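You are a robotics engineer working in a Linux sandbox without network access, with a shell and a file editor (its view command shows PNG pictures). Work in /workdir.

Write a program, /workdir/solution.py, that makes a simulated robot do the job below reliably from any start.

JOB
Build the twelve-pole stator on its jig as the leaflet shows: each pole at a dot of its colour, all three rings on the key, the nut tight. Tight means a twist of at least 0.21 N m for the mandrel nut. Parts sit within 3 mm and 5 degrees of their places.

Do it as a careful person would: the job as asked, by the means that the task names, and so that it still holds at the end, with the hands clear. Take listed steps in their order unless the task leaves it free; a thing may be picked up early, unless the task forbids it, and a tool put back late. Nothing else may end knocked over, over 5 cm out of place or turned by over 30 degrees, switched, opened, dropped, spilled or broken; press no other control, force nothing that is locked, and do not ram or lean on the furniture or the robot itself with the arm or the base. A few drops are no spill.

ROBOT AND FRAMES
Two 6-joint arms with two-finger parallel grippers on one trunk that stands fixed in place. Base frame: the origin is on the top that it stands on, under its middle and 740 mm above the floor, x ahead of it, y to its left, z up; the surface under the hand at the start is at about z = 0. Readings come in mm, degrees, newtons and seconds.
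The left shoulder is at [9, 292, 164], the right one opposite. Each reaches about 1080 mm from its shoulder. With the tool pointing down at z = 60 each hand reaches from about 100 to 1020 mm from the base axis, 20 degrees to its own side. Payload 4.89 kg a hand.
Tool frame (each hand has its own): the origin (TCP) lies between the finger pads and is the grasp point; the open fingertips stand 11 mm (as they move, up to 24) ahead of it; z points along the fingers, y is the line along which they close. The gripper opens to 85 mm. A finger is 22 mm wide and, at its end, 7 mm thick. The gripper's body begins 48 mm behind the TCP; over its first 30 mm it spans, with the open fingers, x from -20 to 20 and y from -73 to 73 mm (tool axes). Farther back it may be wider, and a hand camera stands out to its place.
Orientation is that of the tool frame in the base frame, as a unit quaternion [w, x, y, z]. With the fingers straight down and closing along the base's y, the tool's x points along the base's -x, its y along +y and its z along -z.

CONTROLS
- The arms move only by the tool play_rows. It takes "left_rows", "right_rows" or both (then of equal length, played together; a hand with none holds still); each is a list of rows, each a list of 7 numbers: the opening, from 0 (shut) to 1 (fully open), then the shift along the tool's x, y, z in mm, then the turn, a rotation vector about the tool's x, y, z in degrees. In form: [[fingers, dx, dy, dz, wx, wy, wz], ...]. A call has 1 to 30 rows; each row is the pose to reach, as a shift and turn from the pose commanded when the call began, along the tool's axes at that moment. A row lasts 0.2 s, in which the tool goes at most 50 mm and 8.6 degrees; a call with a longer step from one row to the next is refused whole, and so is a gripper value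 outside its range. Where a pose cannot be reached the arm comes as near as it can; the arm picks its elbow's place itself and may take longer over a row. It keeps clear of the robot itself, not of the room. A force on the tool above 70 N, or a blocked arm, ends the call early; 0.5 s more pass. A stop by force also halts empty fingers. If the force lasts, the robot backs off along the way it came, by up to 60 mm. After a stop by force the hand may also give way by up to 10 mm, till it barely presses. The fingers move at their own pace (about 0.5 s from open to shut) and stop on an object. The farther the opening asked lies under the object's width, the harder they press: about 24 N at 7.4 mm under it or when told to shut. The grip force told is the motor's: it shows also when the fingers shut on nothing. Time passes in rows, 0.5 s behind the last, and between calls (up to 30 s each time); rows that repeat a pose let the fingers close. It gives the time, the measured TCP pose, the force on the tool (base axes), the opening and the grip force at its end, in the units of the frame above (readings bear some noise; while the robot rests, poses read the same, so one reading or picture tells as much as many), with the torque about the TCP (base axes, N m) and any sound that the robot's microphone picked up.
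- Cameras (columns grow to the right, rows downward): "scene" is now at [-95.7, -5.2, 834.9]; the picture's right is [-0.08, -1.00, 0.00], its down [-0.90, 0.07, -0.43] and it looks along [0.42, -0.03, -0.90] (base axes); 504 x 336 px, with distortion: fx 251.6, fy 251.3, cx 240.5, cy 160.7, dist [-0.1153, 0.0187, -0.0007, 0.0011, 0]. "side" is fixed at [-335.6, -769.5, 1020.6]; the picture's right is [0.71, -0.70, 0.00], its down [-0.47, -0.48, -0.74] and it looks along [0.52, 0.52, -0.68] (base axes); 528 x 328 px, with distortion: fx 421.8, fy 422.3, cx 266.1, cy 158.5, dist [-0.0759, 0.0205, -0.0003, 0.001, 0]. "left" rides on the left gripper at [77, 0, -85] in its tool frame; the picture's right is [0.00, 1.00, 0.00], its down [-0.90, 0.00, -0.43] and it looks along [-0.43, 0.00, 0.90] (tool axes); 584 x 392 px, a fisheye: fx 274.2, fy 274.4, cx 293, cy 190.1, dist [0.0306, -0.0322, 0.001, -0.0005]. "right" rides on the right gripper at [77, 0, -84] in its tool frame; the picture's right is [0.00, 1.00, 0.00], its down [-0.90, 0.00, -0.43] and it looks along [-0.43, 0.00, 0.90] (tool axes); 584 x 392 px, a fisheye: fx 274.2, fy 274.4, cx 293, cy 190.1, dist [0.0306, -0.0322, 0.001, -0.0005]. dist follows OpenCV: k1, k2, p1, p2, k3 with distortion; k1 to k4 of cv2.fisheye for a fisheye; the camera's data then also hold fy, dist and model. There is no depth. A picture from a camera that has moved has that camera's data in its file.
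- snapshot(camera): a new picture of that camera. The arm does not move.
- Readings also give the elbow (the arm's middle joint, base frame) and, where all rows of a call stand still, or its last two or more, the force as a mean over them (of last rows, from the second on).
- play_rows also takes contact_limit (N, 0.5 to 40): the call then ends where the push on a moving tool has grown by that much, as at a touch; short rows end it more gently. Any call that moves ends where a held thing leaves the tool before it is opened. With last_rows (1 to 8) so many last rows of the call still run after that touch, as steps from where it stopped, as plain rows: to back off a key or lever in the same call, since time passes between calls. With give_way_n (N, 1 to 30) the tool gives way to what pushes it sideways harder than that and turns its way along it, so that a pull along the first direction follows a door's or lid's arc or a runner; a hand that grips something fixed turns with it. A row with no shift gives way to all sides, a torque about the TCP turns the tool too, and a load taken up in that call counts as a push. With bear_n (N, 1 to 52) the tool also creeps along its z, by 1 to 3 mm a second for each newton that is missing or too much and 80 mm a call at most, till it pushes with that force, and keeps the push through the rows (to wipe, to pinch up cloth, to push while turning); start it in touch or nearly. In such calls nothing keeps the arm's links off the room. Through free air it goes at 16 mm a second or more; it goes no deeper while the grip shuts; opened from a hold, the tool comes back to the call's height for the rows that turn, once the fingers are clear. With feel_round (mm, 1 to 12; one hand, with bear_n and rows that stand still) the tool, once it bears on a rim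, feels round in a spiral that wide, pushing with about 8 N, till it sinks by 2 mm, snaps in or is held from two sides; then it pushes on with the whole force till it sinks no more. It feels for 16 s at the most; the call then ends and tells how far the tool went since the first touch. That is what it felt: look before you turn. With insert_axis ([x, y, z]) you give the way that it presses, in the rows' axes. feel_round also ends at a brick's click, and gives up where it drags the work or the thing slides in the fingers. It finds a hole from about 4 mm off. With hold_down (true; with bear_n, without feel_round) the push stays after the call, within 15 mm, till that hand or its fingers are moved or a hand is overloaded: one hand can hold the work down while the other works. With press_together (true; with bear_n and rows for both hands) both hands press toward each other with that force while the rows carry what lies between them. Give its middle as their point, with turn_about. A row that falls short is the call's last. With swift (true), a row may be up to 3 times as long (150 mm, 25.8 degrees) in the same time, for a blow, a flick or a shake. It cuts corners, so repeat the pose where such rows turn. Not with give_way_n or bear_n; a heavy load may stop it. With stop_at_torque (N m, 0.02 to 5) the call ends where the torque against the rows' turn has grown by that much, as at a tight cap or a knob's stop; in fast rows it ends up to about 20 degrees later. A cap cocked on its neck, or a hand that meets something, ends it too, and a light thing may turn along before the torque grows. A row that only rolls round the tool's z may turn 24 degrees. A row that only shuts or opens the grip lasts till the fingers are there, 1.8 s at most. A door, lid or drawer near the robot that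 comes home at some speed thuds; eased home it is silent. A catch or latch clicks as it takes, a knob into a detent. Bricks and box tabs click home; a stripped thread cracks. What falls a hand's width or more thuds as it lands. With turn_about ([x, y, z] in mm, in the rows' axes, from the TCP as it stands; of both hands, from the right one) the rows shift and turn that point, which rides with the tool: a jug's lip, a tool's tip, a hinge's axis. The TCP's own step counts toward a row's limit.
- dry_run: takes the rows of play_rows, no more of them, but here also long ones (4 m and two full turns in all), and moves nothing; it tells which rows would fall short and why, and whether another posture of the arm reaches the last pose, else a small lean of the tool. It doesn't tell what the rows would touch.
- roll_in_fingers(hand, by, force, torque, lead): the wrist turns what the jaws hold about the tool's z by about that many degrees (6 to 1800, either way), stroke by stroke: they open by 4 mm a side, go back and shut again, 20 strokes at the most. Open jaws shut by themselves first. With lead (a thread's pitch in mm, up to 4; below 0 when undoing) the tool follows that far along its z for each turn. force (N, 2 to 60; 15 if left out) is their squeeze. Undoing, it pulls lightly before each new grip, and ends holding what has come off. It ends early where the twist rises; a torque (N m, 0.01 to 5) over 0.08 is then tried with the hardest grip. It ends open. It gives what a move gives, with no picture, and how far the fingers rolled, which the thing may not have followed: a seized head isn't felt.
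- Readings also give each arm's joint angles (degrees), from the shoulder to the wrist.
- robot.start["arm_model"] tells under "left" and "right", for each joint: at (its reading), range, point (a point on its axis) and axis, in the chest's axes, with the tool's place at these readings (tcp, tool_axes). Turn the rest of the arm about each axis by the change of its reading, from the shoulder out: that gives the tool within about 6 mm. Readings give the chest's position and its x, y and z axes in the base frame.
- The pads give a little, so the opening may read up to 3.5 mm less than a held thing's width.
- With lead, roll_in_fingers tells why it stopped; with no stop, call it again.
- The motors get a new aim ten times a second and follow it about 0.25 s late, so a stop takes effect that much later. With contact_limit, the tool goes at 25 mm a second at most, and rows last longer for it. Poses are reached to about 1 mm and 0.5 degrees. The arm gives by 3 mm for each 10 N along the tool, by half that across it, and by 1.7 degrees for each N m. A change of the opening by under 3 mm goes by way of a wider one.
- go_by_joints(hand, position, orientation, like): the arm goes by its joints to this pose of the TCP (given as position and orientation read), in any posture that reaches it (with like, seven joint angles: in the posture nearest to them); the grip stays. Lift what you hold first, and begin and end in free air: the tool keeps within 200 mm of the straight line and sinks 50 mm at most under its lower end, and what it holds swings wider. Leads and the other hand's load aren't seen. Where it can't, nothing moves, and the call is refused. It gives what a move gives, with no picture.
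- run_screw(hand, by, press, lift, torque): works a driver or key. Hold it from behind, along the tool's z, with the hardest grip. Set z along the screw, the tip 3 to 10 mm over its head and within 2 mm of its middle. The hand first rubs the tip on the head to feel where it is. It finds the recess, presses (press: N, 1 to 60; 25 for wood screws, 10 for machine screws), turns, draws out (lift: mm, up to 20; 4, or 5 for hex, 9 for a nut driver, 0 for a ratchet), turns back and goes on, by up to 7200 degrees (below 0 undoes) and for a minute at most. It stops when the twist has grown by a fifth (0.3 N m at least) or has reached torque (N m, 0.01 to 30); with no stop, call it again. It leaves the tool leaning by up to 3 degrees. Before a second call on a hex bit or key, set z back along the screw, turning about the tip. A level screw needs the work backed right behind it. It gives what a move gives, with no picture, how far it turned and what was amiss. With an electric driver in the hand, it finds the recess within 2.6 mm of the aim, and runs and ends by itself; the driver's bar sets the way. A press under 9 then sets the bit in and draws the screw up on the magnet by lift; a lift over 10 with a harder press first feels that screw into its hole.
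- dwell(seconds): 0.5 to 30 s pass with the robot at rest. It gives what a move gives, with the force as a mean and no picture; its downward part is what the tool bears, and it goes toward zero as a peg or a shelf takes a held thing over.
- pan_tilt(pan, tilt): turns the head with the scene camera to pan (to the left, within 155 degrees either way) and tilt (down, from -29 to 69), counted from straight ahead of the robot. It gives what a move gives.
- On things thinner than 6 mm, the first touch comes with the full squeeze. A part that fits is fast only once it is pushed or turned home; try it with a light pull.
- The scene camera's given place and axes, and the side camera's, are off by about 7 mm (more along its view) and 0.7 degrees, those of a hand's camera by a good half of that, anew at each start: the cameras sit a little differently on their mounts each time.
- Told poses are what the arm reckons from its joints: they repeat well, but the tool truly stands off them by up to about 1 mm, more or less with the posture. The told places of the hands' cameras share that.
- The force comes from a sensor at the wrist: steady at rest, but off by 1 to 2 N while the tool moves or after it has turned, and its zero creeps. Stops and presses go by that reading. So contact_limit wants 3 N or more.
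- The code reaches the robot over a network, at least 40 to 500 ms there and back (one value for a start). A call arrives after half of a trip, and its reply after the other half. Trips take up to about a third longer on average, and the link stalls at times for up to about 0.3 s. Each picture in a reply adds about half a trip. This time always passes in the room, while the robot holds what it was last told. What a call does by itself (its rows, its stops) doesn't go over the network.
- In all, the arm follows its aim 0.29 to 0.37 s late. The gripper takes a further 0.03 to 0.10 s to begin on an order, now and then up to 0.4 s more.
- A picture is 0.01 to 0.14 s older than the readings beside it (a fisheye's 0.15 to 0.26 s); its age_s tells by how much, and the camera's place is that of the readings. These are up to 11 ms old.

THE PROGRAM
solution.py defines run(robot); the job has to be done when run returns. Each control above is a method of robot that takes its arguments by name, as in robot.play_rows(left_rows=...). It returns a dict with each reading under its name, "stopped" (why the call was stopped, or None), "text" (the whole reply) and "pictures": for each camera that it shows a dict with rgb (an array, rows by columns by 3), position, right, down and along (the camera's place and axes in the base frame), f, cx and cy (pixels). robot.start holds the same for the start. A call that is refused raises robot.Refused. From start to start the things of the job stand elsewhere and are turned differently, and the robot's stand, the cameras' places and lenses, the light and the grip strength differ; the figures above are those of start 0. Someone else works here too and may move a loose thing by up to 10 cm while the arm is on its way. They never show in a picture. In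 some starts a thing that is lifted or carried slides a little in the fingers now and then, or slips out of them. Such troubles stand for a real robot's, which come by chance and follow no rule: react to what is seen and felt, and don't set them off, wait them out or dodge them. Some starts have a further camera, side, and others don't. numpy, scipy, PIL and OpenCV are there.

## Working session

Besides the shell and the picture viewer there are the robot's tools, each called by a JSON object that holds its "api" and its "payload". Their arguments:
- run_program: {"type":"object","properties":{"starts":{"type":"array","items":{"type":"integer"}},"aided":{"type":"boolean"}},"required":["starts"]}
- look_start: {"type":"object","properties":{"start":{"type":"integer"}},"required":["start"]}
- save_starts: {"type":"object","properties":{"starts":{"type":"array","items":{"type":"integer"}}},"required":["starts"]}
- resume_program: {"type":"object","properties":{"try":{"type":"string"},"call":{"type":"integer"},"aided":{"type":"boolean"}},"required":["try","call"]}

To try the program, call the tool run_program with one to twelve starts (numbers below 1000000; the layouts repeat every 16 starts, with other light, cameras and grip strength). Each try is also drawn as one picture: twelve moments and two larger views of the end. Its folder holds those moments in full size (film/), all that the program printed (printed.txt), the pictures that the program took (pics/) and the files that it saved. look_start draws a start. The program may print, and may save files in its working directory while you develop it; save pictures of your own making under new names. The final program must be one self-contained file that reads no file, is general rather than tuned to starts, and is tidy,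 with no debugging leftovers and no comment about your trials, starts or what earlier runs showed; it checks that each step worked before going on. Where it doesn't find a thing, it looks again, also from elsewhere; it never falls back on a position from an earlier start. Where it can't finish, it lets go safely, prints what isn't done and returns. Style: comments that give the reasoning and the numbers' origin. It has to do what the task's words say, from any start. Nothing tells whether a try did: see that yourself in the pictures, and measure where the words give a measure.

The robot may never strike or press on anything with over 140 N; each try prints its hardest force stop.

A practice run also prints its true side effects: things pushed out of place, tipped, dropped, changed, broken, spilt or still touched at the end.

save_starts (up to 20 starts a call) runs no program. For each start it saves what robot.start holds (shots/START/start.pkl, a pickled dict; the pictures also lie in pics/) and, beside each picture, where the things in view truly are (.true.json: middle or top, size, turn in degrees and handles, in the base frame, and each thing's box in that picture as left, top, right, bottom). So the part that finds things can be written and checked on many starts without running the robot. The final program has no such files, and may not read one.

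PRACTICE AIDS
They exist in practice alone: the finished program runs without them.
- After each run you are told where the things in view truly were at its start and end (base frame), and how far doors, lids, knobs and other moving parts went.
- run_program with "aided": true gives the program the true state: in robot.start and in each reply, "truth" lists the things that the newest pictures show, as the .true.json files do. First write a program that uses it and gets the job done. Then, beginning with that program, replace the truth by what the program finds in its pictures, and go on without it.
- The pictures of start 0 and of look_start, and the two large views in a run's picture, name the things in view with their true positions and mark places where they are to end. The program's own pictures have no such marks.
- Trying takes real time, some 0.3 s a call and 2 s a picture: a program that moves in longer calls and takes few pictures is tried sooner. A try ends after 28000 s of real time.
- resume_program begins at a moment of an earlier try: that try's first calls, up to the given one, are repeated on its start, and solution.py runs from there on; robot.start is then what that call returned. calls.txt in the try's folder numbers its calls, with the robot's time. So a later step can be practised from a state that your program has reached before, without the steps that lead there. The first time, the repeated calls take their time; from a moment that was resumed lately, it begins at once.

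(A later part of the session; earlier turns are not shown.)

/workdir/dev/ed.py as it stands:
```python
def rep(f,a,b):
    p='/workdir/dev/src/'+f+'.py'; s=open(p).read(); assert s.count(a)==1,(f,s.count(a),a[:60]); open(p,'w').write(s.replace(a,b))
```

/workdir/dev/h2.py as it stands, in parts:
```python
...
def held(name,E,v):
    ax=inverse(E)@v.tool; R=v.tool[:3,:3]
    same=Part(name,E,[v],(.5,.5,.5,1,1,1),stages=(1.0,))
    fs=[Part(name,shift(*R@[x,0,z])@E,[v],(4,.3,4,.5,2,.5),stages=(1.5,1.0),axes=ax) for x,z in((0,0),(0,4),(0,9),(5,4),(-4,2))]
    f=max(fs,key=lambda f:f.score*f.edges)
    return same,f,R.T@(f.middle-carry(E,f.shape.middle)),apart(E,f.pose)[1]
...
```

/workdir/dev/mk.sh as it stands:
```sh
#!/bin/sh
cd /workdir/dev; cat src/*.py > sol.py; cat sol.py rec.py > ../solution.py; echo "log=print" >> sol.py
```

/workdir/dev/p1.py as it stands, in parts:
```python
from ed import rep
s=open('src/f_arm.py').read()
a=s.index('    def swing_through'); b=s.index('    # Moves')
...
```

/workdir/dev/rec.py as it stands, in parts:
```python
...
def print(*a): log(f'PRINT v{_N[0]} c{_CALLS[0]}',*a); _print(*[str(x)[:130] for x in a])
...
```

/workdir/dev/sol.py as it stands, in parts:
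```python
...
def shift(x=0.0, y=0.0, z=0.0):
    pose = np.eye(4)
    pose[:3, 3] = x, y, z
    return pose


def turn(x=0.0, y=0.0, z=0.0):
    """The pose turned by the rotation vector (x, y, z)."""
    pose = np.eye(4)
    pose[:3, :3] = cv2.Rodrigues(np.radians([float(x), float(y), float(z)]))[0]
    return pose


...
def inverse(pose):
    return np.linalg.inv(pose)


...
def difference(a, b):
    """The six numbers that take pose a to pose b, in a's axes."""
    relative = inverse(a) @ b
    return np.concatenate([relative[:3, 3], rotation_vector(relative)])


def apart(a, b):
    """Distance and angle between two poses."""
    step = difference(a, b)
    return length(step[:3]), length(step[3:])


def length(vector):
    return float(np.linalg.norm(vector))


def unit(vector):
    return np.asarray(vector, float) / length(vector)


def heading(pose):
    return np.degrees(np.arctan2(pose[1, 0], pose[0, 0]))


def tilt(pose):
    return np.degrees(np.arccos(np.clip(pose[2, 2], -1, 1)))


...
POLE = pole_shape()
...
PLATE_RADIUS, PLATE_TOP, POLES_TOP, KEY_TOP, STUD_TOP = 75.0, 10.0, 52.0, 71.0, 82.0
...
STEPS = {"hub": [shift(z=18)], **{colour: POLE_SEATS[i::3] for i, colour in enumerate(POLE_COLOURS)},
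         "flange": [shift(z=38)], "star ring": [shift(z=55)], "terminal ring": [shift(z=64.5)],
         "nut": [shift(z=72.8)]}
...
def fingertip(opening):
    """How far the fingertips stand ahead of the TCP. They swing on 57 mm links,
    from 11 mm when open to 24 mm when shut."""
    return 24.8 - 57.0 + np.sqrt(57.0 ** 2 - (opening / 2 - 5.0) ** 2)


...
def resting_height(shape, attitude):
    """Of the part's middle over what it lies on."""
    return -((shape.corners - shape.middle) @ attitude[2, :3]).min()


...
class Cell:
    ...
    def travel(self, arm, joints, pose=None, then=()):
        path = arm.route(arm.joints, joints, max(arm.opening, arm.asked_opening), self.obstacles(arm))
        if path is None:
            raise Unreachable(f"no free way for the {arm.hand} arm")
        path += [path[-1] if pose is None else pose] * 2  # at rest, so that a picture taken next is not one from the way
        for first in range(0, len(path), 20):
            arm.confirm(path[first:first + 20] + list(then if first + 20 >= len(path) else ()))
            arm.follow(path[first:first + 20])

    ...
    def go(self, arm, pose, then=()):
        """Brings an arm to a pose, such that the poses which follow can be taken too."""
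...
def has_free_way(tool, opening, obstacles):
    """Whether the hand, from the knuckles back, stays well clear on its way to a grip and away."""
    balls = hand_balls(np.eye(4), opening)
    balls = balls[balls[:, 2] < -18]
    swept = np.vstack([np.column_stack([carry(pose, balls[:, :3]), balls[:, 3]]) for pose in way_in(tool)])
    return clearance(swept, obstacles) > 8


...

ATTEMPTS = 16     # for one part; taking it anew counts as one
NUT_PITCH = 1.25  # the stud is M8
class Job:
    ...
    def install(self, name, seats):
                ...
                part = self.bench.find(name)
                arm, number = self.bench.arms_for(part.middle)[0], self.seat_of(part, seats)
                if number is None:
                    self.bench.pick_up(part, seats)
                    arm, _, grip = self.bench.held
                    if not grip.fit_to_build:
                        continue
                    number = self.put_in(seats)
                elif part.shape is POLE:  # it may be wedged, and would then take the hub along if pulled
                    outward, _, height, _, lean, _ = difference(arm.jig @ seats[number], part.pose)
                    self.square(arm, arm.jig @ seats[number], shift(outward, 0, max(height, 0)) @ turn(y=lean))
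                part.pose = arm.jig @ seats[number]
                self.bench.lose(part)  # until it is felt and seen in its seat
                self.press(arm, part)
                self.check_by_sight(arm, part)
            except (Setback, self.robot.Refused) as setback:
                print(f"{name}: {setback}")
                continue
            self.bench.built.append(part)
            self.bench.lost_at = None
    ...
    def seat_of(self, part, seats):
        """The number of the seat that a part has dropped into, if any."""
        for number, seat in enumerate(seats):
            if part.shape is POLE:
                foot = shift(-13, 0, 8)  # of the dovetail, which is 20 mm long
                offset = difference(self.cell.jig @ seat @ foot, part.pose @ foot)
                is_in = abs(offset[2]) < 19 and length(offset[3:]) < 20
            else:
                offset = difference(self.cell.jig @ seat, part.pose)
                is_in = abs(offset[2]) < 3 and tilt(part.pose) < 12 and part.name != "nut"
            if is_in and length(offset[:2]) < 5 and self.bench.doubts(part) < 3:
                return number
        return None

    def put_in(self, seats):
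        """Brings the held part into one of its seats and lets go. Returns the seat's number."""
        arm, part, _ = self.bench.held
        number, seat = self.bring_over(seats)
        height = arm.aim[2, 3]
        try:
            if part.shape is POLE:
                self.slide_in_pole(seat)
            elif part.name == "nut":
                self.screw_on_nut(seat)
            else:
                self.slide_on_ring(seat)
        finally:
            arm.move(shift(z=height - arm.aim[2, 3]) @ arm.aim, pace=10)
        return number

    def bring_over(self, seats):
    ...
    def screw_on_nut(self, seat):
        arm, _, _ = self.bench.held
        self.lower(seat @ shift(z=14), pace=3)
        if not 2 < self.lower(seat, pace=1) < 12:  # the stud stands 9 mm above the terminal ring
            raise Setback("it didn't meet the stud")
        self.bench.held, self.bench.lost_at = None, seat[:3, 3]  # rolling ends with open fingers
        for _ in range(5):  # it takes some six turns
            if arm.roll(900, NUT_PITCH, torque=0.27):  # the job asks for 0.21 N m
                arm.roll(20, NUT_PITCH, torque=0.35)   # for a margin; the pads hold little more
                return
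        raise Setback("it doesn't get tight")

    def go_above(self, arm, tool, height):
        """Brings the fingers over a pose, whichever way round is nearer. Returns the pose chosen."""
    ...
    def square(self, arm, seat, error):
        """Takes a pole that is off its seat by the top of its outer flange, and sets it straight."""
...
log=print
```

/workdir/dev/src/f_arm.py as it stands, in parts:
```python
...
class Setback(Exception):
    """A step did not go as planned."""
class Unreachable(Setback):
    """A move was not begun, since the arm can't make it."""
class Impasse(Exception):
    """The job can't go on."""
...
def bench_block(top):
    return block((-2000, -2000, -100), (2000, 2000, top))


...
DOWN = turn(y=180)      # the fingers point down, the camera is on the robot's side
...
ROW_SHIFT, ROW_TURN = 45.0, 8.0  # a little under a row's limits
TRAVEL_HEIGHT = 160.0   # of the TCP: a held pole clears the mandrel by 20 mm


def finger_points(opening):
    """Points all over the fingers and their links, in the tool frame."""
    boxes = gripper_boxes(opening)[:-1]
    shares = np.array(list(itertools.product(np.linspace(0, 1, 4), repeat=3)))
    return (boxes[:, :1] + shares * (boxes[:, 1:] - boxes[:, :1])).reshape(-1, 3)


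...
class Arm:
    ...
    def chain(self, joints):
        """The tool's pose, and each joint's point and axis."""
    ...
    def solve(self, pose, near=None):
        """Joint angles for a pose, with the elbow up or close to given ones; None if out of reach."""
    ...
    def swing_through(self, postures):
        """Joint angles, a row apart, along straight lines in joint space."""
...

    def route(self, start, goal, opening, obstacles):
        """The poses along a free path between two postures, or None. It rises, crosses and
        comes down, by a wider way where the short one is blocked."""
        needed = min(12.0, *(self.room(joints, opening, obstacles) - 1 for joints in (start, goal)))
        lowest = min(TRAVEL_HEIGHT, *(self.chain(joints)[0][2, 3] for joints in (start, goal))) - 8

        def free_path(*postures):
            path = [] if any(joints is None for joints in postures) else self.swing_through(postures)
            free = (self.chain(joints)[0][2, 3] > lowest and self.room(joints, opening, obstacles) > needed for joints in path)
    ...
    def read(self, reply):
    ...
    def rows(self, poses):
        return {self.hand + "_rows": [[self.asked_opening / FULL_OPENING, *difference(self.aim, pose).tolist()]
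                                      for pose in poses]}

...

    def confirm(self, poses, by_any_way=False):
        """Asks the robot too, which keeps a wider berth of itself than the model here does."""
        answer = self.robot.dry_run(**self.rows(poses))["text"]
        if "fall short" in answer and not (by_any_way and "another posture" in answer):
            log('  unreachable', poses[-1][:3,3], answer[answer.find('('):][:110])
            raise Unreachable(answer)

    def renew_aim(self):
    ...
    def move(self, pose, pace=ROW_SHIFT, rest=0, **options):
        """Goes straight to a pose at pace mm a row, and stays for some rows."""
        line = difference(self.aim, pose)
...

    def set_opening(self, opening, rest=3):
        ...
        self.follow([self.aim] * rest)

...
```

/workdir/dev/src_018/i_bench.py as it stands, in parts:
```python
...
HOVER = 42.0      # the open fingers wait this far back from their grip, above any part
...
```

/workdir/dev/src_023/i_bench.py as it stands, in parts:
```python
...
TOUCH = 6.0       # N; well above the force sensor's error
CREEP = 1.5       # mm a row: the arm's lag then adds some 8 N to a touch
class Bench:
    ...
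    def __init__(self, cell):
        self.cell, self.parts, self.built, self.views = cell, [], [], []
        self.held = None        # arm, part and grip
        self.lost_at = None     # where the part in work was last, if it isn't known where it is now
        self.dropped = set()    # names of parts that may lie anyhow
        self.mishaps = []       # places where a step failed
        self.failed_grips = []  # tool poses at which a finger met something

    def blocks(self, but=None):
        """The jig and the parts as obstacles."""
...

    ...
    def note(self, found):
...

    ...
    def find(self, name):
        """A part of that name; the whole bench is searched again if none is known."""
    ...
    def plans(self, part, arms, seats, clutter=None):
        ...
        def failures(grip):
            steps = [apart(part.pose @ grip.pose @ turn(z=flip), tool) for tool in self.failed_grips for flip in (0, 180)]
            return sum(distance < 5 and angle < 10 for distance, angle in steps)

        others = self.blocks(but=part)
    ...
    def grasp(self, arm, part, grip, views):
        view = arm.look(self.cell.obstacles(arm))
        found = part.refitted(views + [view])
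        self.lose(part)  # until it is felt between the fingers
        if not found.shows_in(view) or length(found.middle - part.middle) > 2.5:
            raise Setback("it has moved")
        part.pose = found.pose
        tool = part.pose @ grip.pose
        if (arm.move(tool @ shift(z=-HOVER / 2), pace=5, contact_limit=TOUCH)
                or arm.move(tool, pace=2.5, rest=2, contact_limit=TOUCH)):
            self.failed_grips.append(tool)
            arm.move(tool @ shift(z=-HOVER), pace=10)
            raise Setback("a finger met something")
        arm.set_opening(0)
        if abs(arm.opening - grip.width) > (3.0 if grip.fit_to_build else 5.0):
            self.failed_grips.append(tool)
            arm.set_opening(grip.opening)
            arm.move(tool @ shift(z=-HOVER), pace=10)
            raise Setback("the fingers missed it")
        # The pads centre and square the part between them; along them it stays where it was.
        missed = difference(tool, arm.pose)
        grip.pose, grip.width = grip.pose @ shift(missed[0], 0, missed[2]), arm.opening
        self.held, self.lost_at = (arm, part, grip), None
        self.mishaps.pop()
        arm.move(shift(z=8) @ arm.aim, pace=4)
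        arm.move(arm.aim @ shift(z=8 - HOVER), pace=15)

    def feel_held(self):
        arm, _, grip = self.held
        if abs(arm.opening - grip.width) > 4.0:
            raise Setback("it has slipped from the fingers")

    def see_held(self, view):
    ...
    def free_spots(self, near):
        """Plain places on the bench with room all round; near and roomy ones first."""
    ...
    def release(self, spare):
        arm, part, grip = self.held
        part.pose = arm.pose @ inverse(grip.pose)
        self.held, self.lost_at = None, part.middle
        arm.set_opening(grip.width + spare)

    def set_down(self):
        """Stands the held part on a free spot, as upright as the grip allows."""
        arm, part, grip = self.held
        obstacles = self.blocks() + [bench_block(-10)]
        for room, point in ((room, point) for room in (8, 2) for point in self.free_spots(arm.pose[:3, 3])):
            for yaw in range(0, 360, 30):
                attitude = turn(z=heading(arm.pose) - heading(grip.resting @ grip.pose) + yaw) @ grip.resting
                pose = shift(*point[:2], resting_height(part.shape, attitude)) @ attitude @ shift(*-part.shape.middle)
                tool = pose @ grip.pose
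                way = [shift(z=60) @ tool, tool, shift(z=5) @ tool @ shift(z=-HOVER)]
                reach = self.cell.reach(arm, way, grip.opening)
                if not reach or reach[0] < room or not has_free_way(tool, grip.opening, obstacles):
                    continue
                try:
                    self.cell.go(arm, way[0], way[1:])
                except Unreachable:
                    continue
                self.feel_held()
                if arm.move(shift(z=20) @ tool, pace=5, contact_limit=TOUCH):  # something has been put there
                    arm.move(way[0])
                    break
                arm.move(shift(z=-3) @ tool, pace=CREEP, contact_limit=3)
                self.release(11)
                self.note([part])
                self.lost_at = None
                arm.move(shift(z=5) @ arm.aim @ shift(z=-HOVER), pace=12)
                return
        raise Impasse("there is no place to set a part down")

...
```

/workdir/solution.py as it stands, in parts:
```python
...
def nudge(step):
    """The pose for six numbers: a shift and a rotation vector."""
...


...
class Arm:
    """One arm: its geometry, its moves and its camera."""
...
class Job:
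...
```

View /workdir/pics/a.png

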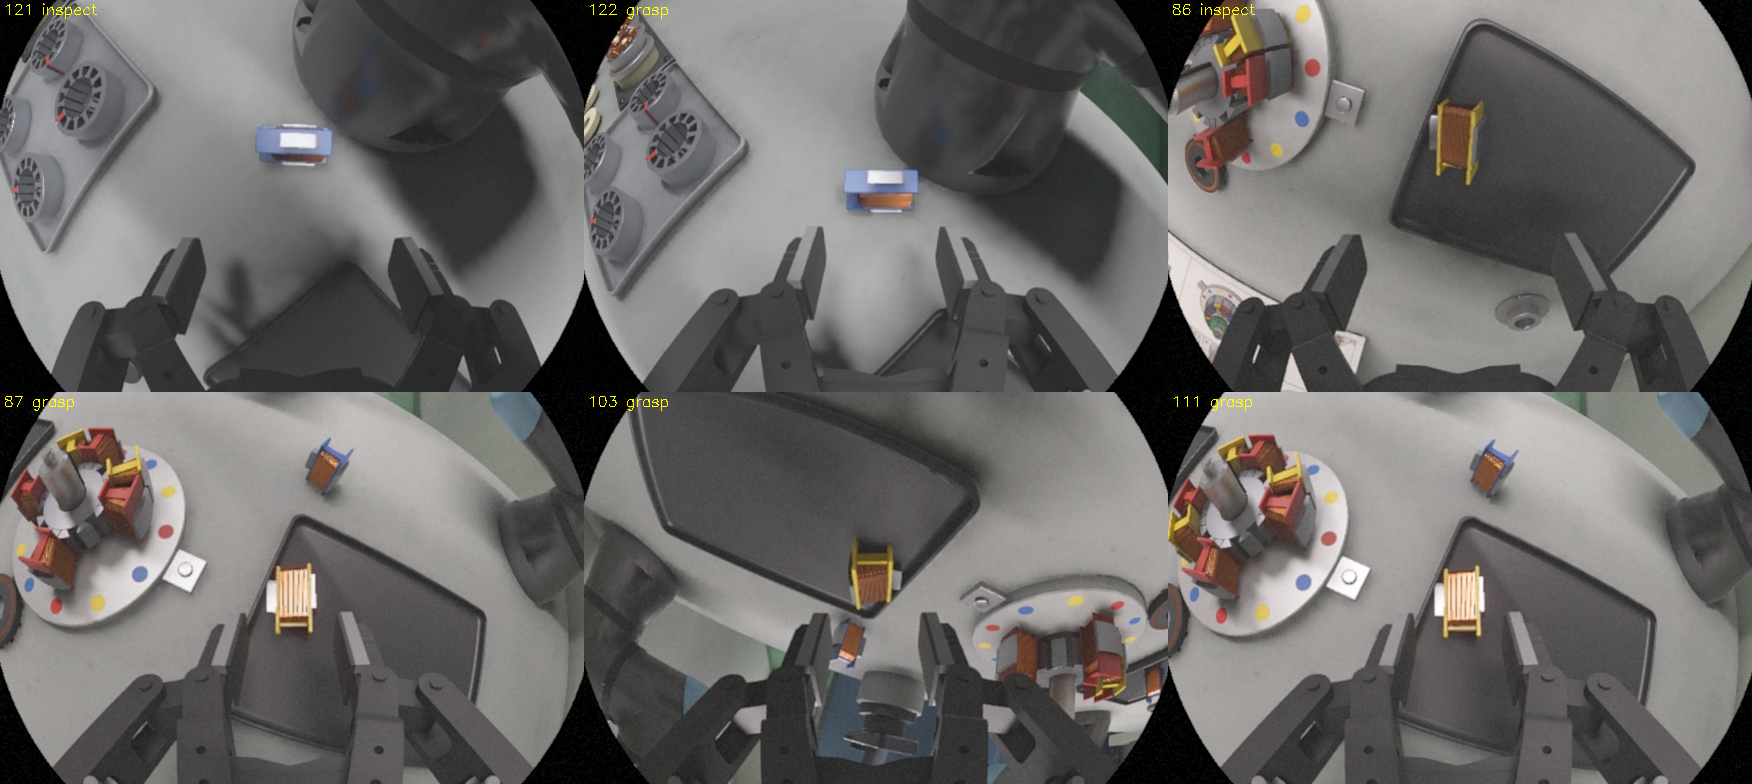

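```bash
cd /workdir/dev; cat > p2.py <<'E'
from ed import rep
s=open('src/f_arm.py').read()
a=s.index('    def route(self'); b=s.index('    # Moves')
new='''    def route(self, goal, opening, obstacles):
        """The poses along a free path to a posture, or None. It rises, crosses and comes
        down, by a wider way where the short one is blocked."""
        ends = self.joints, goal
        needed = min(12.0, *(self.room(joints, opening, obstacles) - 1 for joints in ends))
        lowest = min(TRAVEL_HEIGHT, *(self.chain(joints)[0][2, 3] for joints in ends)) - 8

        def free_path(*postures):
            path = [] if any(joints is None for joints in postures) else self.swing_through(postures)
            free = (self.chain(joints)[0][2, 3] > lowest and self.room(joints, opening, obstacles) > needed for joints in path)
            return path if all(free) else []

        @functools.lru_cache(None)
        def rise(end, number):
            (height, inward, outward, lateness), pose = RISES[number], self.chain(ends[end])[0]
            aside = inward * unit(OPEN_BENCH - pose[:2, 3]) + outward * unit(pose[:2, 3] - self.base[:2])
            up = max(0.0, height - pose[2, 3])
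            poses = [shift(*aside * share ** lateness, up * share) @ pose for share in (0.15, 0.35, 0.6, 1.0)]
            path = free_path(ends[end], *(self.solve(pose, ends[end]) for pose in poses))
            return path if end or len(path) < 2 or self.can_follow(poses) else []

        own_side = self.solve(shift(330, 0.3 * self.base[1], 280) @ DOWN)
        own_side[5] = (self.joints[5] + goal[5]) / 2
        for first, last, stops in sorted(itertools.product(range(len(RISES)), range(len(RISES)), range(2)), key=sum):
            if rise(1, last) and rise(0, first):
                crossing = free_path(rise(0, first)[-1], *[own_side] * stops, rise(1, last)[-1])
                if crossing:
                    return [self.chain(joints)[0] for joints in rise(0, first)[1:] + crossing[1:-1] + rise(1, last)[::-1]]
        return None

'''
open('src/f_arm.py','w').write(s[:a]+new+s[b:])
rep('f_arm','''TRAVEL_HEIGHT = 160.0   # of the TCP: a held pole clears the mandrel by 20 mm
''','''TRAVEL_HEIGHT = 160.0   # of the TCP: a held pole clears the mandrel by 20 mm
OPEN_BENCH = np.array([300.0, 1.0])

# The ways up from the bench, plainest first: to what height, how far toward the open bench, how far
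# away from the arm's own foot, and how late it bends. An early bend gets out from under something.
RISES = [(TRAVEL_HEIGHT, 0, 0, 2), (TRAVEL_HEIGHT, 70, 0, 2), (280, 0, 0, 2), (280, 70, 0, 2),
         (TRAVEL_HEIGHT, 70, 0, 1), (TRAVEL_HEIGHT, 50, 60, 1), (TRAVEL_HEIGHT, 160, 0, 2), (380, 160, 0, 2),
         (TRAVEL_HEIGHT, 70, 0, 0.5), (220, 70, 90, 0.5), (220, 0, 110, 0.5)]
''')
rep('f_arm','''    def confirm(self, poses, by_any_way=False):
        """Asks the robot too, which keeps a wider berth of itself than the model here does."""
        answer = self.robot.dry_run(**self.rows(poses))["text"]
        if "fall short" in answer and not (by_any_way and "another posture" in answer):
            log('  unreachable', poses[-1][:3,3], answer[answer.find('('):][:110])
            raise Unreachable(answer)
''','''    def can_follow(self, poses, by_any_way=False):
        """Asks the robot, which keeps a wider berth of itself than the model here does."""
        answer = self.robot.dry_run(**self.rows(poses))["text"]
        if "fall short" in answer: log('  unreachable', by_any_way, len(poses), poses[-1][:3,3], answer[answer.find('('):][:110])
        return "fall short" not in answer or by_any_way and "another posture" in answer

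    def confirm(self, poses, by_any_way=False):
        if not self.can_follow(poses, by_any_way):
            raise Unreachable(f"the {self.hand} arm would meet the robot")
''')
rep('g_cell','arm.route(arm.joints, joints,','arm.route(joints,')
rep('i_bench','''            steps = [apart(part.pose @ grip.pose @ turn(z=flip), tool) for tool in self.failed_grips for flip in (0, 180)]
            return sum(distance < 5 and angle < 10 for distance, angle in steps)
''','''            """How often it has failed here to close along the same line; the very same grip counts double."""
            steps = [inverse(part.pose @ grip.pose) @ tool for tool in self.failed_grips]
            return sum(1 + (length(step[:3, 3]) < 5 and tilt(step) < 10)
                       for step in steps if abs(step[1, 1]) > 0.9 and length(step[:3, 3]) < 35)
''')
rep('i_bench','''        arm.move(shift(z=8) @ arm.aim, pace=4)
        arm.move(arm.aim @ shift(z=8 - HOVER), pace=15)

    def feel_held(self):
        arm, _, grip = self.held
        if abs(arm.opening - grip.width) > 4.0:
            raise Setback("it has slipped from the fingers")
''','''        self.lift_gently()
        arm.move(shift(z=4) @ tool @ shift(z=4 - HOVER), pace=15)

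    def lift_gently(self):
        """Lifts what is held a little, but lets go if it doesn't come along."""
        arm = self.held[0]
        if arm.move(shift(z=8) @ arm.aim, pace=3, rest=1, contact_limit=15):  # the heaviest part weighs 3.5 N
            self.give_up_grip()
            arm.move(arm.aim @ shift(z=-HOVER), pace=10)
            raise Setback("it doesn't come loose")

    def has_slipped(self):
        arm, _, grip = self.held
        return abs(arm.opening - grip.width) > 4.0

    def feel_held(self):
        if self.has_slipped():
            raise Setback("it has slipped from the fingers")
''')
rep('i_bench','''        arm.set_opening(grip.width + spare)

''','''        arm.set_opening(grip.width + spare)

    def give_up_grip(self):
        self.dropped.add(self.held[1].name)
        self.release(4.0)

''')
s=open('src/i_bench.py').read()
a=s.index('    def set_down(self)')
new='''    def ways_down(self):
        """For each free spot, the tool's poses above it, on it and away from it. Those with room to spare come first."""
        arm, part, grip = self.held
        obstacles = self.blocks() + [bench_block(-10)]
        for room, point in ((room, point) for room in (8, 2) for point in self.free_spots(arm.pose[:3, 3])):
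            for yaw in range(0, 360, 30):
                attitude = turn(z=heading(arm.pose) - heading(grip.resting @ grip.pose) + yaw) @ grip.resting
                pose = shift(*point[:2], resting_height(part.shape, attitude)) @ attitude @ shift(*-part.shape.middle)
                tool = pose @ grip.pose
                way = [shift(z=60) @ tool, tool, shift(z=5) @ tool @ shift(z=-HOVER)]
                reach = self.cell.reach(arm, way, grip.opening)
                if (reach and reach[0] >= room and has_free_way(tool, grip.opening, obstacles)
                        and all(length(point - taken) > 60 for taken in self.taken_spots)):
                    yield point, way

    def set_down(self):
        """Stands the held part on a free spot, as upright as the grip allows."""
        arm, part, _ = self.held
        for point, (above, tool, away) in itertools.islice(self.ways_down(), 150):
            try:
                self.cell.go(arm, above, [tool, away])
            except Unreachable:
                continue
            self.feel_held()
            if arm.move(shift(z=20) @ tool, pace=5, contact_limit=TOUCH):
                self.taken_spots.append(point)
                arm.move(above)
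                continue
            arm.move(shift(z=-3) @ tool, pace=CREEP, contact_limit=3)
            self.release(11)
            self.note([part])
            self.lost_at = None
            arm.move(shift(z=5) @ arm.aim @ shift(z=-HOVER), pace=12)
            return
        raise Impasse("there is no place to set a part down")

    def free_hand(self):
        """Sets down what a hand holds, or notes where it was lost."""
        if not self.held:
            return
        arm, part, grip = self.held
        arm.set_opening(0)
        if self.has_slipped() or tilt(grip.resting) > 20:
            self.dropped.add(part.name)
        if arm.opening < 1.0:
            self.held, self.lost_at = None, arm.pose[:3, 3]
            return
        grip.width = arm.opening
        if length((arm.pose - arm.jig)[:2, 3]) < PLATE_RADIUS:  # the fingers may have shut on the jig
            self.lift_gently()
        self.set_down()
'''
open('src/i_bench.py','w').write(s[:a]+new)
rep('i_bench','''        self.failed_grips = []  # tool poses at which a finger met something
''','''        self.failed_grips = []  # tool poses at which a finger met something
        self.taken_spots = []   # places that looked free, but where something has been put since
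''')
rep('j_job','ATTEMPTS = 16 ','ATTEMPTS = 24 ')
rep('j_job','''        finally:
            arm.move(shift(z=height''','''        finally:
            if self.bench.held and self.bench.has_slipped():  # the fingers may have shut on the mandrel
                self.bench.give_up_grip()
            arm.move(shift(z=height''')
rep('j_job','''                elif part.shape is POLE:  # it may be wedged, and would then take the hub along if pulled
                    outward, _, height, _, lean, _ = difference(arm.jig @ seats[number], part.pose)
                    self.square(arm, arm.jig @ seats[number], shift(outward, 0, max(height, 0)) @ turn(y=lean))
''','''                else:
                    self.finish_in_place(arm, part, arm.jig @ seats[number])
''')
rep('j_job','''                is_in = abs(offset[2]) < 3 and tilt(part.pose) < 12 and part.name != "nut"
''','''                is_in = abs(offset[2]) < (7 if part.name == "nut" else 3) and tilt(part.pose) < 12
''')
rep('j_job','''    def put_in(self, seats):''','''    def finish_in_place(self, arm, part, seat):
        """A part that is nearly in isn't taken out again: a wedged pole would take the hub along."""
        outward, _, height, _, lean, _ = difference(seat, part.pose)
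        if part.shape is POLE:
            self.square(arm, seat, shift(outward, 0, max(height, 0)) @ turn(y=lean))
        elif part.name == "nut":
            arm.asked_opening = 42.0
            on_head = self.go_above(arm, seat @ shift(z=height + 12 + fingertip(30)) @ DOWN, 25)
            if arm.move(on_head, pace=2.5, contact_limit=TOUCH):
                raise Setback("a finger met something")
            self.tighten(arm)

    def put_in(self, seats):''')
rep('j_job','''  # rolling ends with open fingers
        for _ in range(5):''','''  # rolling ends with open fingers
        self.tighten(arm)

    @staticmethod
    def tighten(arm):
        for _ in range(5):''')
E
python p2.py; sh mk.sh; grep -h "roll\|nut" ../runs/024_start1[789]/log.txt | grep -v stock | cut -c1-220; grep -h -B4 -m1 "  roll" ../runs/024_start2[347]/log.txt | cut -c1-150; cat torture.py
```

```text
INSPECT v136 c951 cpu193 right nut [ 467.98 -359.09   11.44] 0 0 true yellow pole [303.0, -58.0, 31.0] y-45.0 t0
  roll [275.1 -29.8 113.4] fingers rolled: 900.0|strokes: 6
  roll [275.3 -30.1 109. ] fingers rolled: 900.0|strokes: 7
  roll [275.2 -30.1 107.6] fingers rolled: 362.0|strokes: 5|stopped: the twist at the wrist rose to the torque asked for
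  roll [275.  -30.  107.5] fingers rolled: 20.0|strokes: 1
  sight nut [0.8 0.6 0. ] [0.89 0.72 1.  ]
PRINT v139 c988 The stator is built and its nut is tight.
INSPECT v134 c919 cpu209 right nut [ 405.59 -379.25   11.62] 0 0 true red pole [235.0, -68.0, 31.0] y-75.0 t0
  roll [225.4 -30.2 113.5] fingers rolled: 900.0|strokes: 6
  roll [225.3 -29.9 110.8] fingers rolled: 900.0|strokes: 7
  roll [225.3 -29.7 109. ] fingers rolled: 378.0|strokes: 5|stopped: the twist at the wrist rose to the torque asked for
  roll [225.1 -29.8 108.9] fingers rolled: 0.0|strokes: 2|stopped: the twist at the wrist rose to the torque asked for
  sight nut [ 0.5  0.7 -0. ] [0.82 0.71 1.  ]
PRINT v137 c956 The stator is built and its nut is tight.
INSPECT v157 c1072 cpu253 right nut [ 460.7  -393.44   11.84] 0 0 true red pole [285.0, -68.0, 31.0] y-74.0 t0
PRINT v159 c1089 nut: it has slid in the fingers
INSPECT v161 c1106 cpu260 right nut [420.96 119.73  12.6 ] 0 0 true yellow pole [303.0, -2.0, 31.0] y45.0 t0
  roll [275.6 -30.7 113.7] fingers rolled: 900.0|strokes: 6
  roll [275.4 -31.1 111.2] fingers rolled: 900.0|strokes: 7
  roll [275.4 -31.3 110. ] fingers rolled: 364.0|strokes: 5|stopped: the twist at the wrist rose to the torque asked for
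  roll [275.4 -31.3 110.2] fingers rolled: 20.0|strokes: 1
  sight nut [ 0.7  0.6 -0. ] [0.79 0.68 1.  ]
PRINT v164 c1143 The stator is built and its nut is tight.
  held 0.1 [-1.4  0.   2. ] 2.6 [1.03 0.69] TRUE v160 [ 0.3  0.4 34. ] yaw 0 t0
  dots 3 [0.19 0.05]
  lower False 86.8 [ 0.5   0.02 -0.15  0.11  0.2   0.23] [ 0.12 -0.03 -0.78] 28.8
  lower True 72.8 [0.1  0.12 7.95 0.11 0.2  0.23] [-0.2 -0.2 -0.1] 28.8
  roll [274.4 -30.  113.4] fingers rolled: 900.0|strokes: 6
--
  held 0.3 [-0.9 -0.4  1. ] 2.0 [1.36 0.71] TRUE v168 [ 0.1 -0.9 34.6] yaw 0 t0
  dots 4 [0.05 0.04]
  lower False 87.2 [-0.37 -0.02  0.3  -0.04  0.11 -0.02] [ 0.18 -0.52 -1.14] 29.1
  lower True 73.2 [-0.07 -0.22  7.8  -0.04  0.11 -0.02] [0.2 0.5 0.5] 29.1
  roll [274.8  19.2 113.1] fingers rolled: 900.0|strokes: 6
--
  held 0.0 [-0.8 -0.   1.2] 2.7 [1.3  0.67] TRUE v150 [-0.   0.5 34.9] yaw 1 t0
  dots 2
  lower False 87.3 [ 0.   -0.28  0.47 -0.11 -0.23 -0.01] [-0.32 -1.08 -0.46] 29.5
  lower True 73.3 [ 0.4  -0.08  7.87 -0.11 -0.23 -0.01] [-0.1  1.   0.4] 29.5
  roll [275.4 -30.2 114.3] fingers rolled: 900.0|strokes: 6

# ---- dev only: deliberate drops and a torque probe
_PLAN={}; _JOB=[None]
_ji=Job.__init__
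def _ji2(self,robot):
    _ji(self,robot); _JOB[0]=self
    self.rng=rng=np.random.default_rng(int(abs(sum(robot.start['left_position']))*10)+SEED)
    for n in [rng.choice(['hub','flange','star ring','terminal ring']),rng.choice(['red','yellow']),'blue','nut']:
        _PLAN[(str(n),int(rng.integers(1,len(STEPS[n])+1)))]=rng.uniform(0,70)
    log('PLAN',_PLAN)
Job.__init__=_ji2
_fo=Arm.follow
def _fo2(self,poses,**o):
    j=_JOB[0]
    if TAG[0]=='bring_over' and j.bench.held and j.bench.held[0] is self:
        n=j.bench.held[1].name; k=(n,len(j.to_do[n]))
        if k in _PLAN and length((poses[-1]-j.cell.jig)[:2,3])<60:
            d=_PLAN.pop(k); i=next(i for i,p in enumerate(poses) if length((p-poses[-1])[:2,3])<=d)
            self.asked_opening=0.; _fo(self,poses[:i+1]); self.asked_opening=self.opening+8; _fo(self,[self.aim]*3); self.asked_opening=0.; _fo(self,[self.aim]*3)
            raise Setback(f'DROPPED at {(self.aim-j.cell.jig)[:3,3].round()}')
    return _fo(self,poses,**o)
Arm.follow=_fo2
_wd=Job.withdraw
def _wd2(self):
    if not self.to_do['nut']:
        arm=min(self.cell.arms,key=lambda a:a.pose[2,3]); arm.asked_opening=42
        t=self.go_above(arm,arm.jig@shift(z=72.8+35.8)@DOWN,25); arm.move(t,pace=3); arm.set_opening(0,5); p0=arm.pose
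        log('PROBE',arm.opening,arm.reply[arm.hand+'_moment'])
        for a in(1,2,3,4,6):
            arm.move(t@turn(z=a),rest=3); log('PROBE',a,difference(p0,arm.pose)[5].round(1),arm.reply[arm.hand+'_moment'])
            if abs(arm.reply[arm.hand+'_moment'][2])>.3: break
        arm.set_opening(42); arm.move(shift(z=25)@t,pace=5)
    _wd(self)
Job.withdraw=_wd2
```

```bash
cd /workdir/dev; grep -c "lift_gently\|give_up_grip\|ways_down" src/i_bench.py; grep -n "finish_in_place\|def tighten\|ATTEMPTS =" src/j_job.py; grep -n "RISES\|can_follow" src/f_arm.py; sh mk.sh; python -m pyflakes sol.py 2>&1 | head; python -c "import sol; print(sol.fingertip(30), sol.STEPS['nut'][0][2,3])"
```

```text
7
4:ATTEMPTS = 24     # for one part; taking it anew counts as one
48:                    self.finish_in_place(arm, part, arm.jig @ seats[number])
78:    def finish_in_place(self, arm, part, seat):
175:    def tighten(arm):
75:RISES = [(TRAVEL_HEIGHT, 0, 0, 2), (TRAVEL_HEIGHT, 70, 0, 2), (280, 0, 0, 2), (280, 70, 0, 2),
209:            (height, inward, outward, lateness), pose = RISES[number], self.chain(ends[end])[0]
214:            return path if end or len(path) < 2 or self.can_follow(poses) else []
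218:        for first, last, stops in sorted(itertools.product(range(len(RISES)), range(len(RISES)), range(2)), key=sum):
262:    def can_follow(self, poses, by_any_way=False):
269:        if not self.can_follow(poses, by_any_way):
python3.13: No module named pyflakes
23.9159513863928 72.8
```

```bash
cd /workdir/dev; cat > p3.py <<'E'
from ed import rep
rep('i_bench','''        if arm.move(shift(z=8) @ arm.aim, pace=3, rest=1, contact_limit=15):  # the heaviest part weighs 3.5 N
''','''        arm.move(shift(z=7) @ arm.aim, pace=4)  # on something fixed, the arm gives by that much at 23 N
        log('  lift', arm.force)
        if arm.force[2] < -12:  # the heaviest part weighs 3.5 N
''')
E
python p3.py
python - <<'E'
s=open('torture.py').read()
s=s[:s.index('_wd=Job.withdraw')]
s=s.replace("for n in [rng.choice(['hub','flange','star ring','terminal ring']),rng.choice(['red','yellow']),'blue','nut']:","for n in [rng.choice(['red','yellow']),'blue']:")
s=s.replace("    log('PLAN',_PLAN)","""    for n in [*rng.choice(['hub','flange','star ring','terminal ring','nut'],2,replace=False),rng.choice(['red','yellow','blue'])]:
        _SLIP[(str(n),int(rng.integers(1,len(STEPS[n])+1)))]=[int(rng.integers(0,2)),rng.uniform(.2,.9)]
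    _NUT[:]=[int(rng.integers(0,2))]
    log('PLAN',_PLAN,_SLIP,_NUT)""").replace("_PLAN={};","_PLAN={}; _SLIP={}; _NUT=[];")
s+='''_lo=Job.lower
def _lo2(self,pose,*a,**o):
    arm,p,g=self.bench.held; k=(p.name,len(self.to_do[p.name]))
    if k in _SLIP:
        _SLIP[k][0]-=1
        if _SLIP[k][0]<0:
            arm.move(arm.aim@nudge(difference(arm.aim,pose@g.pose)*_SLIP.pop(k)[1]),pace=2,contact_limit=6)
            arm.set_opening(g.width+5); arm.set_opening(0); log('SLIPPED',p.name,(arm.aim@inverse(g.pose))[2,3],arm.opening)
            raise Setback('SLIPPED')
    return _lo(self,pose,*a,**o)
Job.lower=_lo2
_ro=Arm.roll
def _ro2(self,by,*a,**k):
    r=_ro(self,by,*a,**k)
    if _NUT and (by==20)==bool(_NUT[0]):
        _NUT.clear(); raise Setback('ROLL INTERRUPTED')
    return r
Arm.roll=_ro2
'''
open('torture.py','w').write(s)
E
sh mk.sh; (echo; echo SEED=2; cat torture.py) >> ../solution.py; python -c "import ast;ast.parse(open('../solution.py').read())"
```

```text
(no output)
```

{"api": "run_program", "payload": {"starts": [16,21,23,34,38], "aided": true}}

```text
start 16: the program ran to its end; ended at 3982 s after 2513 calls; force stops 1, the hardest at 70 N; side effects: none; picture: runs/025_start16/film.png
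truly, at the start (base frame, mm): slotted hub middle [316.0, 361.0, 10.0], turned -127.0 degrees; red pole middle [299.0, -254.0, 25.0], turned 178.0 degrees; yellow pole middle [292.0, 255.0, 25.0], turned -150.0 degrees; blue pole middle [266.0, 155.0, 25.0], turned -82.0 degrees; red pole middle [131.0, -134.0, 21.0], turned -60.0 degrees; yellow pole middle [283.0, 92.0, 21.0], turned 84.0 degrees; blue pole middle [256.0, -309.0, 25.0], turned -157.0 degrees; red pole middle [126.0, -55.0, 21.0], turned -47.0 degrees; yellow pole middle [307.0, 205.0, 25.0], turned -180.0 degrees; blue pole middle [299.0, -429.0, 21.0], turned 113.0 degrees; red pole middle [94.0, 266.0, 21.0], turned -90.0 degrees; yellow pole middle [175.0, -268.0, 21.0], turned -118.0 degrees; blue pole middle [312.0, -200.0, 25.0], turned 8.0 degrees; locking flange middle [419.0, -71.0, 9.0], turned -124.0 degrees; star ring middle [428.0, -178.0, 5.0], turned -104.0 degrees; terminal ring middle [492.0, -301.0, 9.0], turned 168.0 degrees
truly, at the end (base frame, mm): slotted hub middle [275.0, -30.0, 28.0], turned 90.0 degrees; red pole middle [237.0, -40.0, 31.0], turned -165.0 degrees; yellow pole middle [248.0, -57.0, 31.0], turned -135.0 degrees; blue pole middle [265.0, -68.0, 31.0], turned -105.0 degrees; red pole middle [313.0, -20.0, 31.0], turned 15.0 degrees; yellow pole middle [247.0, -2.0, 31.0], turned 134.0 degrees; blue pole middle [238.0, -20.0, 31.0], turned 165.0 degrees; red pole middle [285.0, -68.0, 31.0], turned -74.0 degrees; yellow pole middle [303.0, -2.0, 31.0], turned 45.0 degrees; blue pole middle [285.0, 8.0, 31.0], turned 73.0 degrees; red pole middle [265.0, 8.0, 31.0], turned 105.0 degrees; yellow pole middle [302.0, -58.0, 31.0], turned -45.0 degrees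; blue pole middle [312.0, -40.0, 31.0], turned -15.0 degrees; locking flange middle [275.0, -30.0, 47.0], turned 91.0 degrees; star ring middle [275.0, -30.0, 59.0], turned 91.0 degrees; terminal ring middle [275.0, -30.0, 73.0], turned 91.0 degrees
red: SLIPPED
red: stopped in row 11 (right hand): the held thing left the tool
yellow: stopped in row 1 (right hand): the held thing left the tool
yellow: DROPPED at [ 29. -29. 160.]
blue: stopped in row 8 (right hand): the held thing left the tool
star ring: it has slid in the fingers
star ring: SLIPPED
nut: SLIPPED
nut: ROLL INTERRUPTED
nut: stopped in row 5 (left hand): the held thing left the tool
nut: stopped in row 5 (left hand): the held thing left the tool
nut: stopped in row 3 (left hand): the force on the tool passed its limit at 70 N (the readings are from after the stop)
nut: it is not where it was
nut: it is not where it was
nut: it is not where it was
nut: it is not where it was
nut: it is not where it was
nut: it is not where it was
nut: it is not where it was
nut: it is not where it was
nut: it is not where it was
nut: it is not where it was
nut: it is not where it was
nut: it is not where it was
nut: it is not where it was
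nut: it is not where it was
nut: it is not where it was
nut: it is not where it was
nut: it is not where it was
nut: it is not where it was
nut: it is not where it was
Stopped: the nut part could not be built in.
Not built in: 1 x nut

start 21: the program ran to its end; ended at 4119 s after 2633 calls; force stops 0; side effects: none; picture: runs/025_start21/film.png
truly, at the start (base frame, mm): slotted hub middle [449.0, 155.0, 10.0], turned -5.0 degrees; red pole middle [387.0, -217.0, 21.0], turned 61.0 degrees; yellow pole middle [242.0, 366.0, 21.0], turned -130.0 degrees; blue pole middle [154.0, 111.0, 21.0], turned 77.0 degrees; red pole middle [257.0, -243.0, 25.0], turned -130.0 degrees; yellow pole middle [307.0, 143.0, 25.0], turned 180.0 degrees; blue pole middle [367.0, -330.0, 21.0], turned -124.0 degrees; red pole middle [337.0, 63.0, 21.0], turned 20.0 degrees; yellow pole middle [321.0, 190.0, 25.0], turned 103.0 degrees; blue pole middle [276.0, -425.0, 21.0], turned 139.0 degrees; red pole middle [261.0, 247.0, 25.0], turned 13.0 degrees; yellow pole middle [247.0, -305.0, 25.0], turned 146.0 degrees; blue pole middle [307.0, -203.0, 25.0], turned 180.0 degrees; locking flange middle [410.0, 260.0, 9.0], turned -72.0 degrees; star ring middle [370.0, -75.0, 5.0], turned -10.0 degrees; terminal ring middle [456.0, -300.0, 9.0], turned 7.0 degrees
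truly, at the end (base frame, mm): slotted hub middle [275.0, -30.0, 28.0], turned 90.0 degrees; red pole middle [265.0, 7.0, 31.0], turned 106.0 degrees; yellow pole middle [247.0, -57.0, 31.0], turned -136.0 degrees; blue pole middle [285.0, 8.0, 31.0], turned 75.0 degrees; red pole middle [237.0, -40.0, 31.0], turned -166.0 degrees; yellow pole middle [302.0, -58.0, 31.0], turned -46.0 degrees; blue pole middle [265.0, -68.0, 31.0], turned -103.0 degrees; red pole middle [313.0, -19.0, 31.0], turned 17.0 degrees; yellow pole middle [247.0, -2.0, 31.0], turned 135.0 degrees; blue pole middle [312.0, -40.0, 31.0], turned -15.0 degrees; red pole middle [285.0, -68.0, 31.0], turned -75.0 degrees; yellow pole middle [303.0, -2.0, 31.0], turned 44.0 degrees; blue pole middle [237.0, -20.0, 31.0], turned 165.0 degrees; locking flange middle [275.0, -30.0, 47.0], turned 90.0 degrees; star ring middle [275.0, -30.0, 59.0], turned 90.0 degrees; terminal ring middle [275.0, -30.0, 73.0], turned 89.0 degrees
hub: stopped in row 9 (left hand): the held thing left the tool
hub: it has slid in the fingers
hub: SLIPPED
red: DROPPED at [-28. -51. 166.]
red: stopped in row 11 (left hand): the held thing left the tool
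yellow: SLIPPED
yellow: it has slid in the fingers
blue: it has slid in the fingers
blue: DROPPED at [ 27.   2. 174.]
blue: stopped in row 3 (left hand): the held thing left the tool
flange: stopped in row 10 (left hand): the held thing left the tool
flange: a finger met something
flange: a finger met something
flange: a finger met something
flange: a finger met something
flange: stopped in row 9 (left hand): the held thing left the tool
flange: SLIPPED
terminal ring: stopped in row 1 (right hand): the held thing left the tool
nut: ROLL INTERRUPTED
nut: stopped in row 5 (left hand): the held thing left the tool
nut: stopped in row 5 (left hand): the held thing left the tool
nut: stopped in row 5 (left hand): the held thing left the tool
nut: it is not where it was
nut: it is not where it was
nut: it is not where it was
nut: it is not where it was
nut: it is not where it was
nut: it is not where it was
nut: it is not where it was
nut: it is not where it was
nut: it is not where it was
nut: it is not where it was
nut: it is not where it was
nut: it is not where it was
nut: it is not where it was
nut: it is not where it was
nut: it is not where it was
nut: it is not where it was
nut: it is not where it was
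nut: it is not where it was
nut: it is not where it was
nut: it is not where it was
Stopped: the nut part could not be built in.
Not built in: 1 x nut

start 23: the simulator could not run this start; take another

start 34: the program ran to its end; ended at 3507 s after 2276 calls; force stops 2, the hardest at 70 N; side effects: none; picture: runs/025_start34/film.png
truly, at the start (base frame, mm): slotted hub middle [351.0, 36.0, 10.0], turned 39.0 degrees; red pole middle [257.0, -265.0, 25.0], turned 180.0 degrees; yellow pole middle [163.0, 337.0, 21.0], turned 24.0 degrees; blue pole middle [190.0, 236.0, 25.0], turned -125.0 degrees; red pole middle [154.0, -109.0, 21.0], turned 82.0 degrees; yellow pole middle [249.0, 128.0, 25.0], turned -126.0 degrees; blue pole middle [78.0, -177.0, 21.0], turned -149.0 degrees; red pole middle [197.0, 136.0, 25.0], turned -179.0 degrees; yellow pole middle [249.0, 224.0, 25.0], turned 14.0 degrees; blue pole middle [257.0, -327.0, 25.0], turned 180.0 degrees; red pole middle [-19.0, 230.0, 21.0], turned -94.0 degrees; yellow pole middle [54.0, -250.0, 21.0], turned -56.0 degrees; blue pole middle [302.0, -78.0, 21.0], turned -2.0 degrees; locking flange middle [365.0, 244.0, 9.0], turned 5.0 degrees; star ring middle [391.0, -102.0, 5.0], turned -157.0 degrees; terminal ring middle [380.0, -242.0, 9.0], turned 103.0 degrees
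truly, at the end (base frame, mm): slotted hub middle [225.0, -30.0, 28.0], turned 90.0 degrees; red pole middle [188.0, -40.0, 31.0], turned -165.0 degrees; yellow pole middle [253.0, -58.0, 31.0], turned -44.0 degrees; blue pole middle [263.0, -40.0, 31.0], turned -15.0 degrees; red pole middle [215.0, 8.0, 31.0], turned 104.0 degrees; yellow pole middle [197.0, -57.0, 31.0], turned -135.0 degrees; blue pole middle [215.0, -68.0, 31.0], turned -104.0 degrees; red pole middle [263.0, -20.0, 31.0], turned 13.0 degrees; yellow pole middle [253.0, -3.0, 31.0], turned 45.0 degrees; blue pole middle [187.0, -20.0, 31.0], turned 165.0 degrees; red pole middle [235.0, -68.0, 31.0], turned -74.0 degrees; yellow pole middle [197.0, -3.0, 31.0], turned 136.0 degrees; blue pole middle [235.0, 8.0, 31.0], turned 75.0 degrees; locking flange middle [225.0, -30.0, 47.0], turned 90.0 degrees; star ring middle [225.0, -30.0, 59.0], turned 90.0 degrees; terminal ring middle [225.0, -30.0, 73.0], turned 90.0 degrees
hub: SLIPPED
red: SLIPPED
red: DROPPED at [ 35. -29. 165.]
red: a finger met something
red: a finger met something
red: a finger met something
yellow: it is not where it was
blue: DROPPED at [ -2.  -3. 170.]
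blue: it is not where it was
flange: no grip on it is in reach
flange: SLIPPED
nut: ROLL INTERRUPTED
nut: stopped in row 5 (left hand): the held thing left the tool
nut: stopped in row 4 (left hand): the force on the tool passed its limit at 70 N (the readings are from after the stop)
nut: stopped in row 4 (left hand): the force on the tool passed its limit at 70 N (the readings are from after the stop)
nut: it is not where it was
nut: it is not where it was
nut: it is not where it was
nut: it is not where it was
nut: it is not where it was
nut: it is not where it was
nut: it is not where it was
nut: it is not where it was
nut: it is not where it was
nut: it is not where it was
nut: it is not where it was
nut: it is not where it was
nut: it is not where it was
nut: it is not where it was
nut: it is not where it was
nut: it is not where it was
nut: it is not where it was
nut: it is not where it was
nut: it is not where it was
nut: it is not where it was
Stopped: the nut part could not be built in.
Not built in: 1 x nut

start 38: the program ran to its end; ended at 3860 s after 2235 calls; force stops 0; side effects: none; picture: runs/025_start38/film.png
truly, at the start (base frame, mm): slotted hub middle [427.0, 29.0, 10.0], turned 147.0 degrees; red pole middle [307.0, -265.0, 25.0], turned 180.0 degrees; yellow pole middle [391.0, 329.0, 22.0], turned -157.0 degrees; blue pole middle [312.0, 229.0, 25.0], turned 89.0 degrees; red pole middle [172.0, -40.0, 21.0], turned -87.0 degrees; yellow pole middle [325.0, 84.0, 21.0], turned -131.0 degrees; blue pole middle [142.0, -219.0, 21.0], turned 128.0 degrees; red pole middle [148.0, 14.0, 21.0], turned -178.0 degrees; yellow pole middle [356.0, 214.0, 25.0], turned 164.0 degrees; blue pole middle [297.0, -312.0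, 25.0], turned 42.0 degrees; red pole middle [45.0, 150.0, 21.0], turned -100.0 degrees; yellow pole middle [239.0, -265.0, 25.0], turned 180.0 degrees; blue pole middle [397.0, -71.0, 21.0], turned 4.0 degrees; locking flange middle [475.0, -75.0, 9.0], turned 96.0 degrees; star ring middle [449.0, -162.0, 5.0], turned -157.0 degrees; terminal ring middle [421.0, -283.0, 9.0], turned 118.0 degrees
truly, at the end (base frame, mm): slotted hub middle [275.0, -30.0, 28.0], turned 90.0 degrees; red pole middle [238.0, -40.0, 31.0], turned -165.0 degrees; yellow pole middle [303.0, -57.0, 31.0], turned -44.0 degrees; blue pole middle [285.0, 8.0, 31.0], turned 75.0 degrees; red pole middle [286.0, -68.0, 31.0], turned -75.0 degrees; yellow pole middle [248.0, -58.0, 31.0], turned -135.0 degrees; blue pole middle [74.0, 40.0, 9.0], turned 95.0 degrees; red pole middle [313.0, -20.0, 31.0], turned 15.0 degrees; yellow pole middle [303.0, -2.0, 31.0], turned 45.0 degrees; blue pole middle [238.0, -20.0, 31.0], turned 165.0 degrees; red pole middle [265.0, 7.0, 31.0], turned 106.0 degrees; yellow pole middle [248.0, -3.0, 31.0], turned 135.0 degrees; blue pole middle [313.0, -40.0, 31.0], turned -16.0 degrees; locking flange middle [475.0, -75.0, 9.0], turned 96.0 degrees; star ring middle [449.0, -162.0, 5.0], turned -157.0 degrees; terminal ring middle [421.0, -283.0, 9.0], turned 118.0 degrees
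hub: the left arm fell short
hub: the left arm fell short
red: DROPPED at [-44.  43. 160.]
blue: SLIPPED
blue: DROPPED at [-47. -24. 164.]
blue: it has moved
blue: it is not where it was
blue: it is not where it was
blue: it is not where it was
blue: it is not where it was
blue: it has moved
blue: it is not where it was
blue: it has moved
blue: it is not where it was
blue: it is not where it was
blue: it has moved
blue: it is not where it was
blue: it is not where it was
blue: it is not where it was
blue: it is not where it was
blue: it has moved
blue: it has moved
blue: it has moved
blue: it is not where it was
blue: it is not where it was
blue: it has moved
blue: it is not where it was
blue: it has moved
blue: it has moved
Stopped: the blue part could not be built in.
Not built in: 1 x blue pole, 1 x flange, 1 x star ring, 1 x terminal ring, 1 x nut
```

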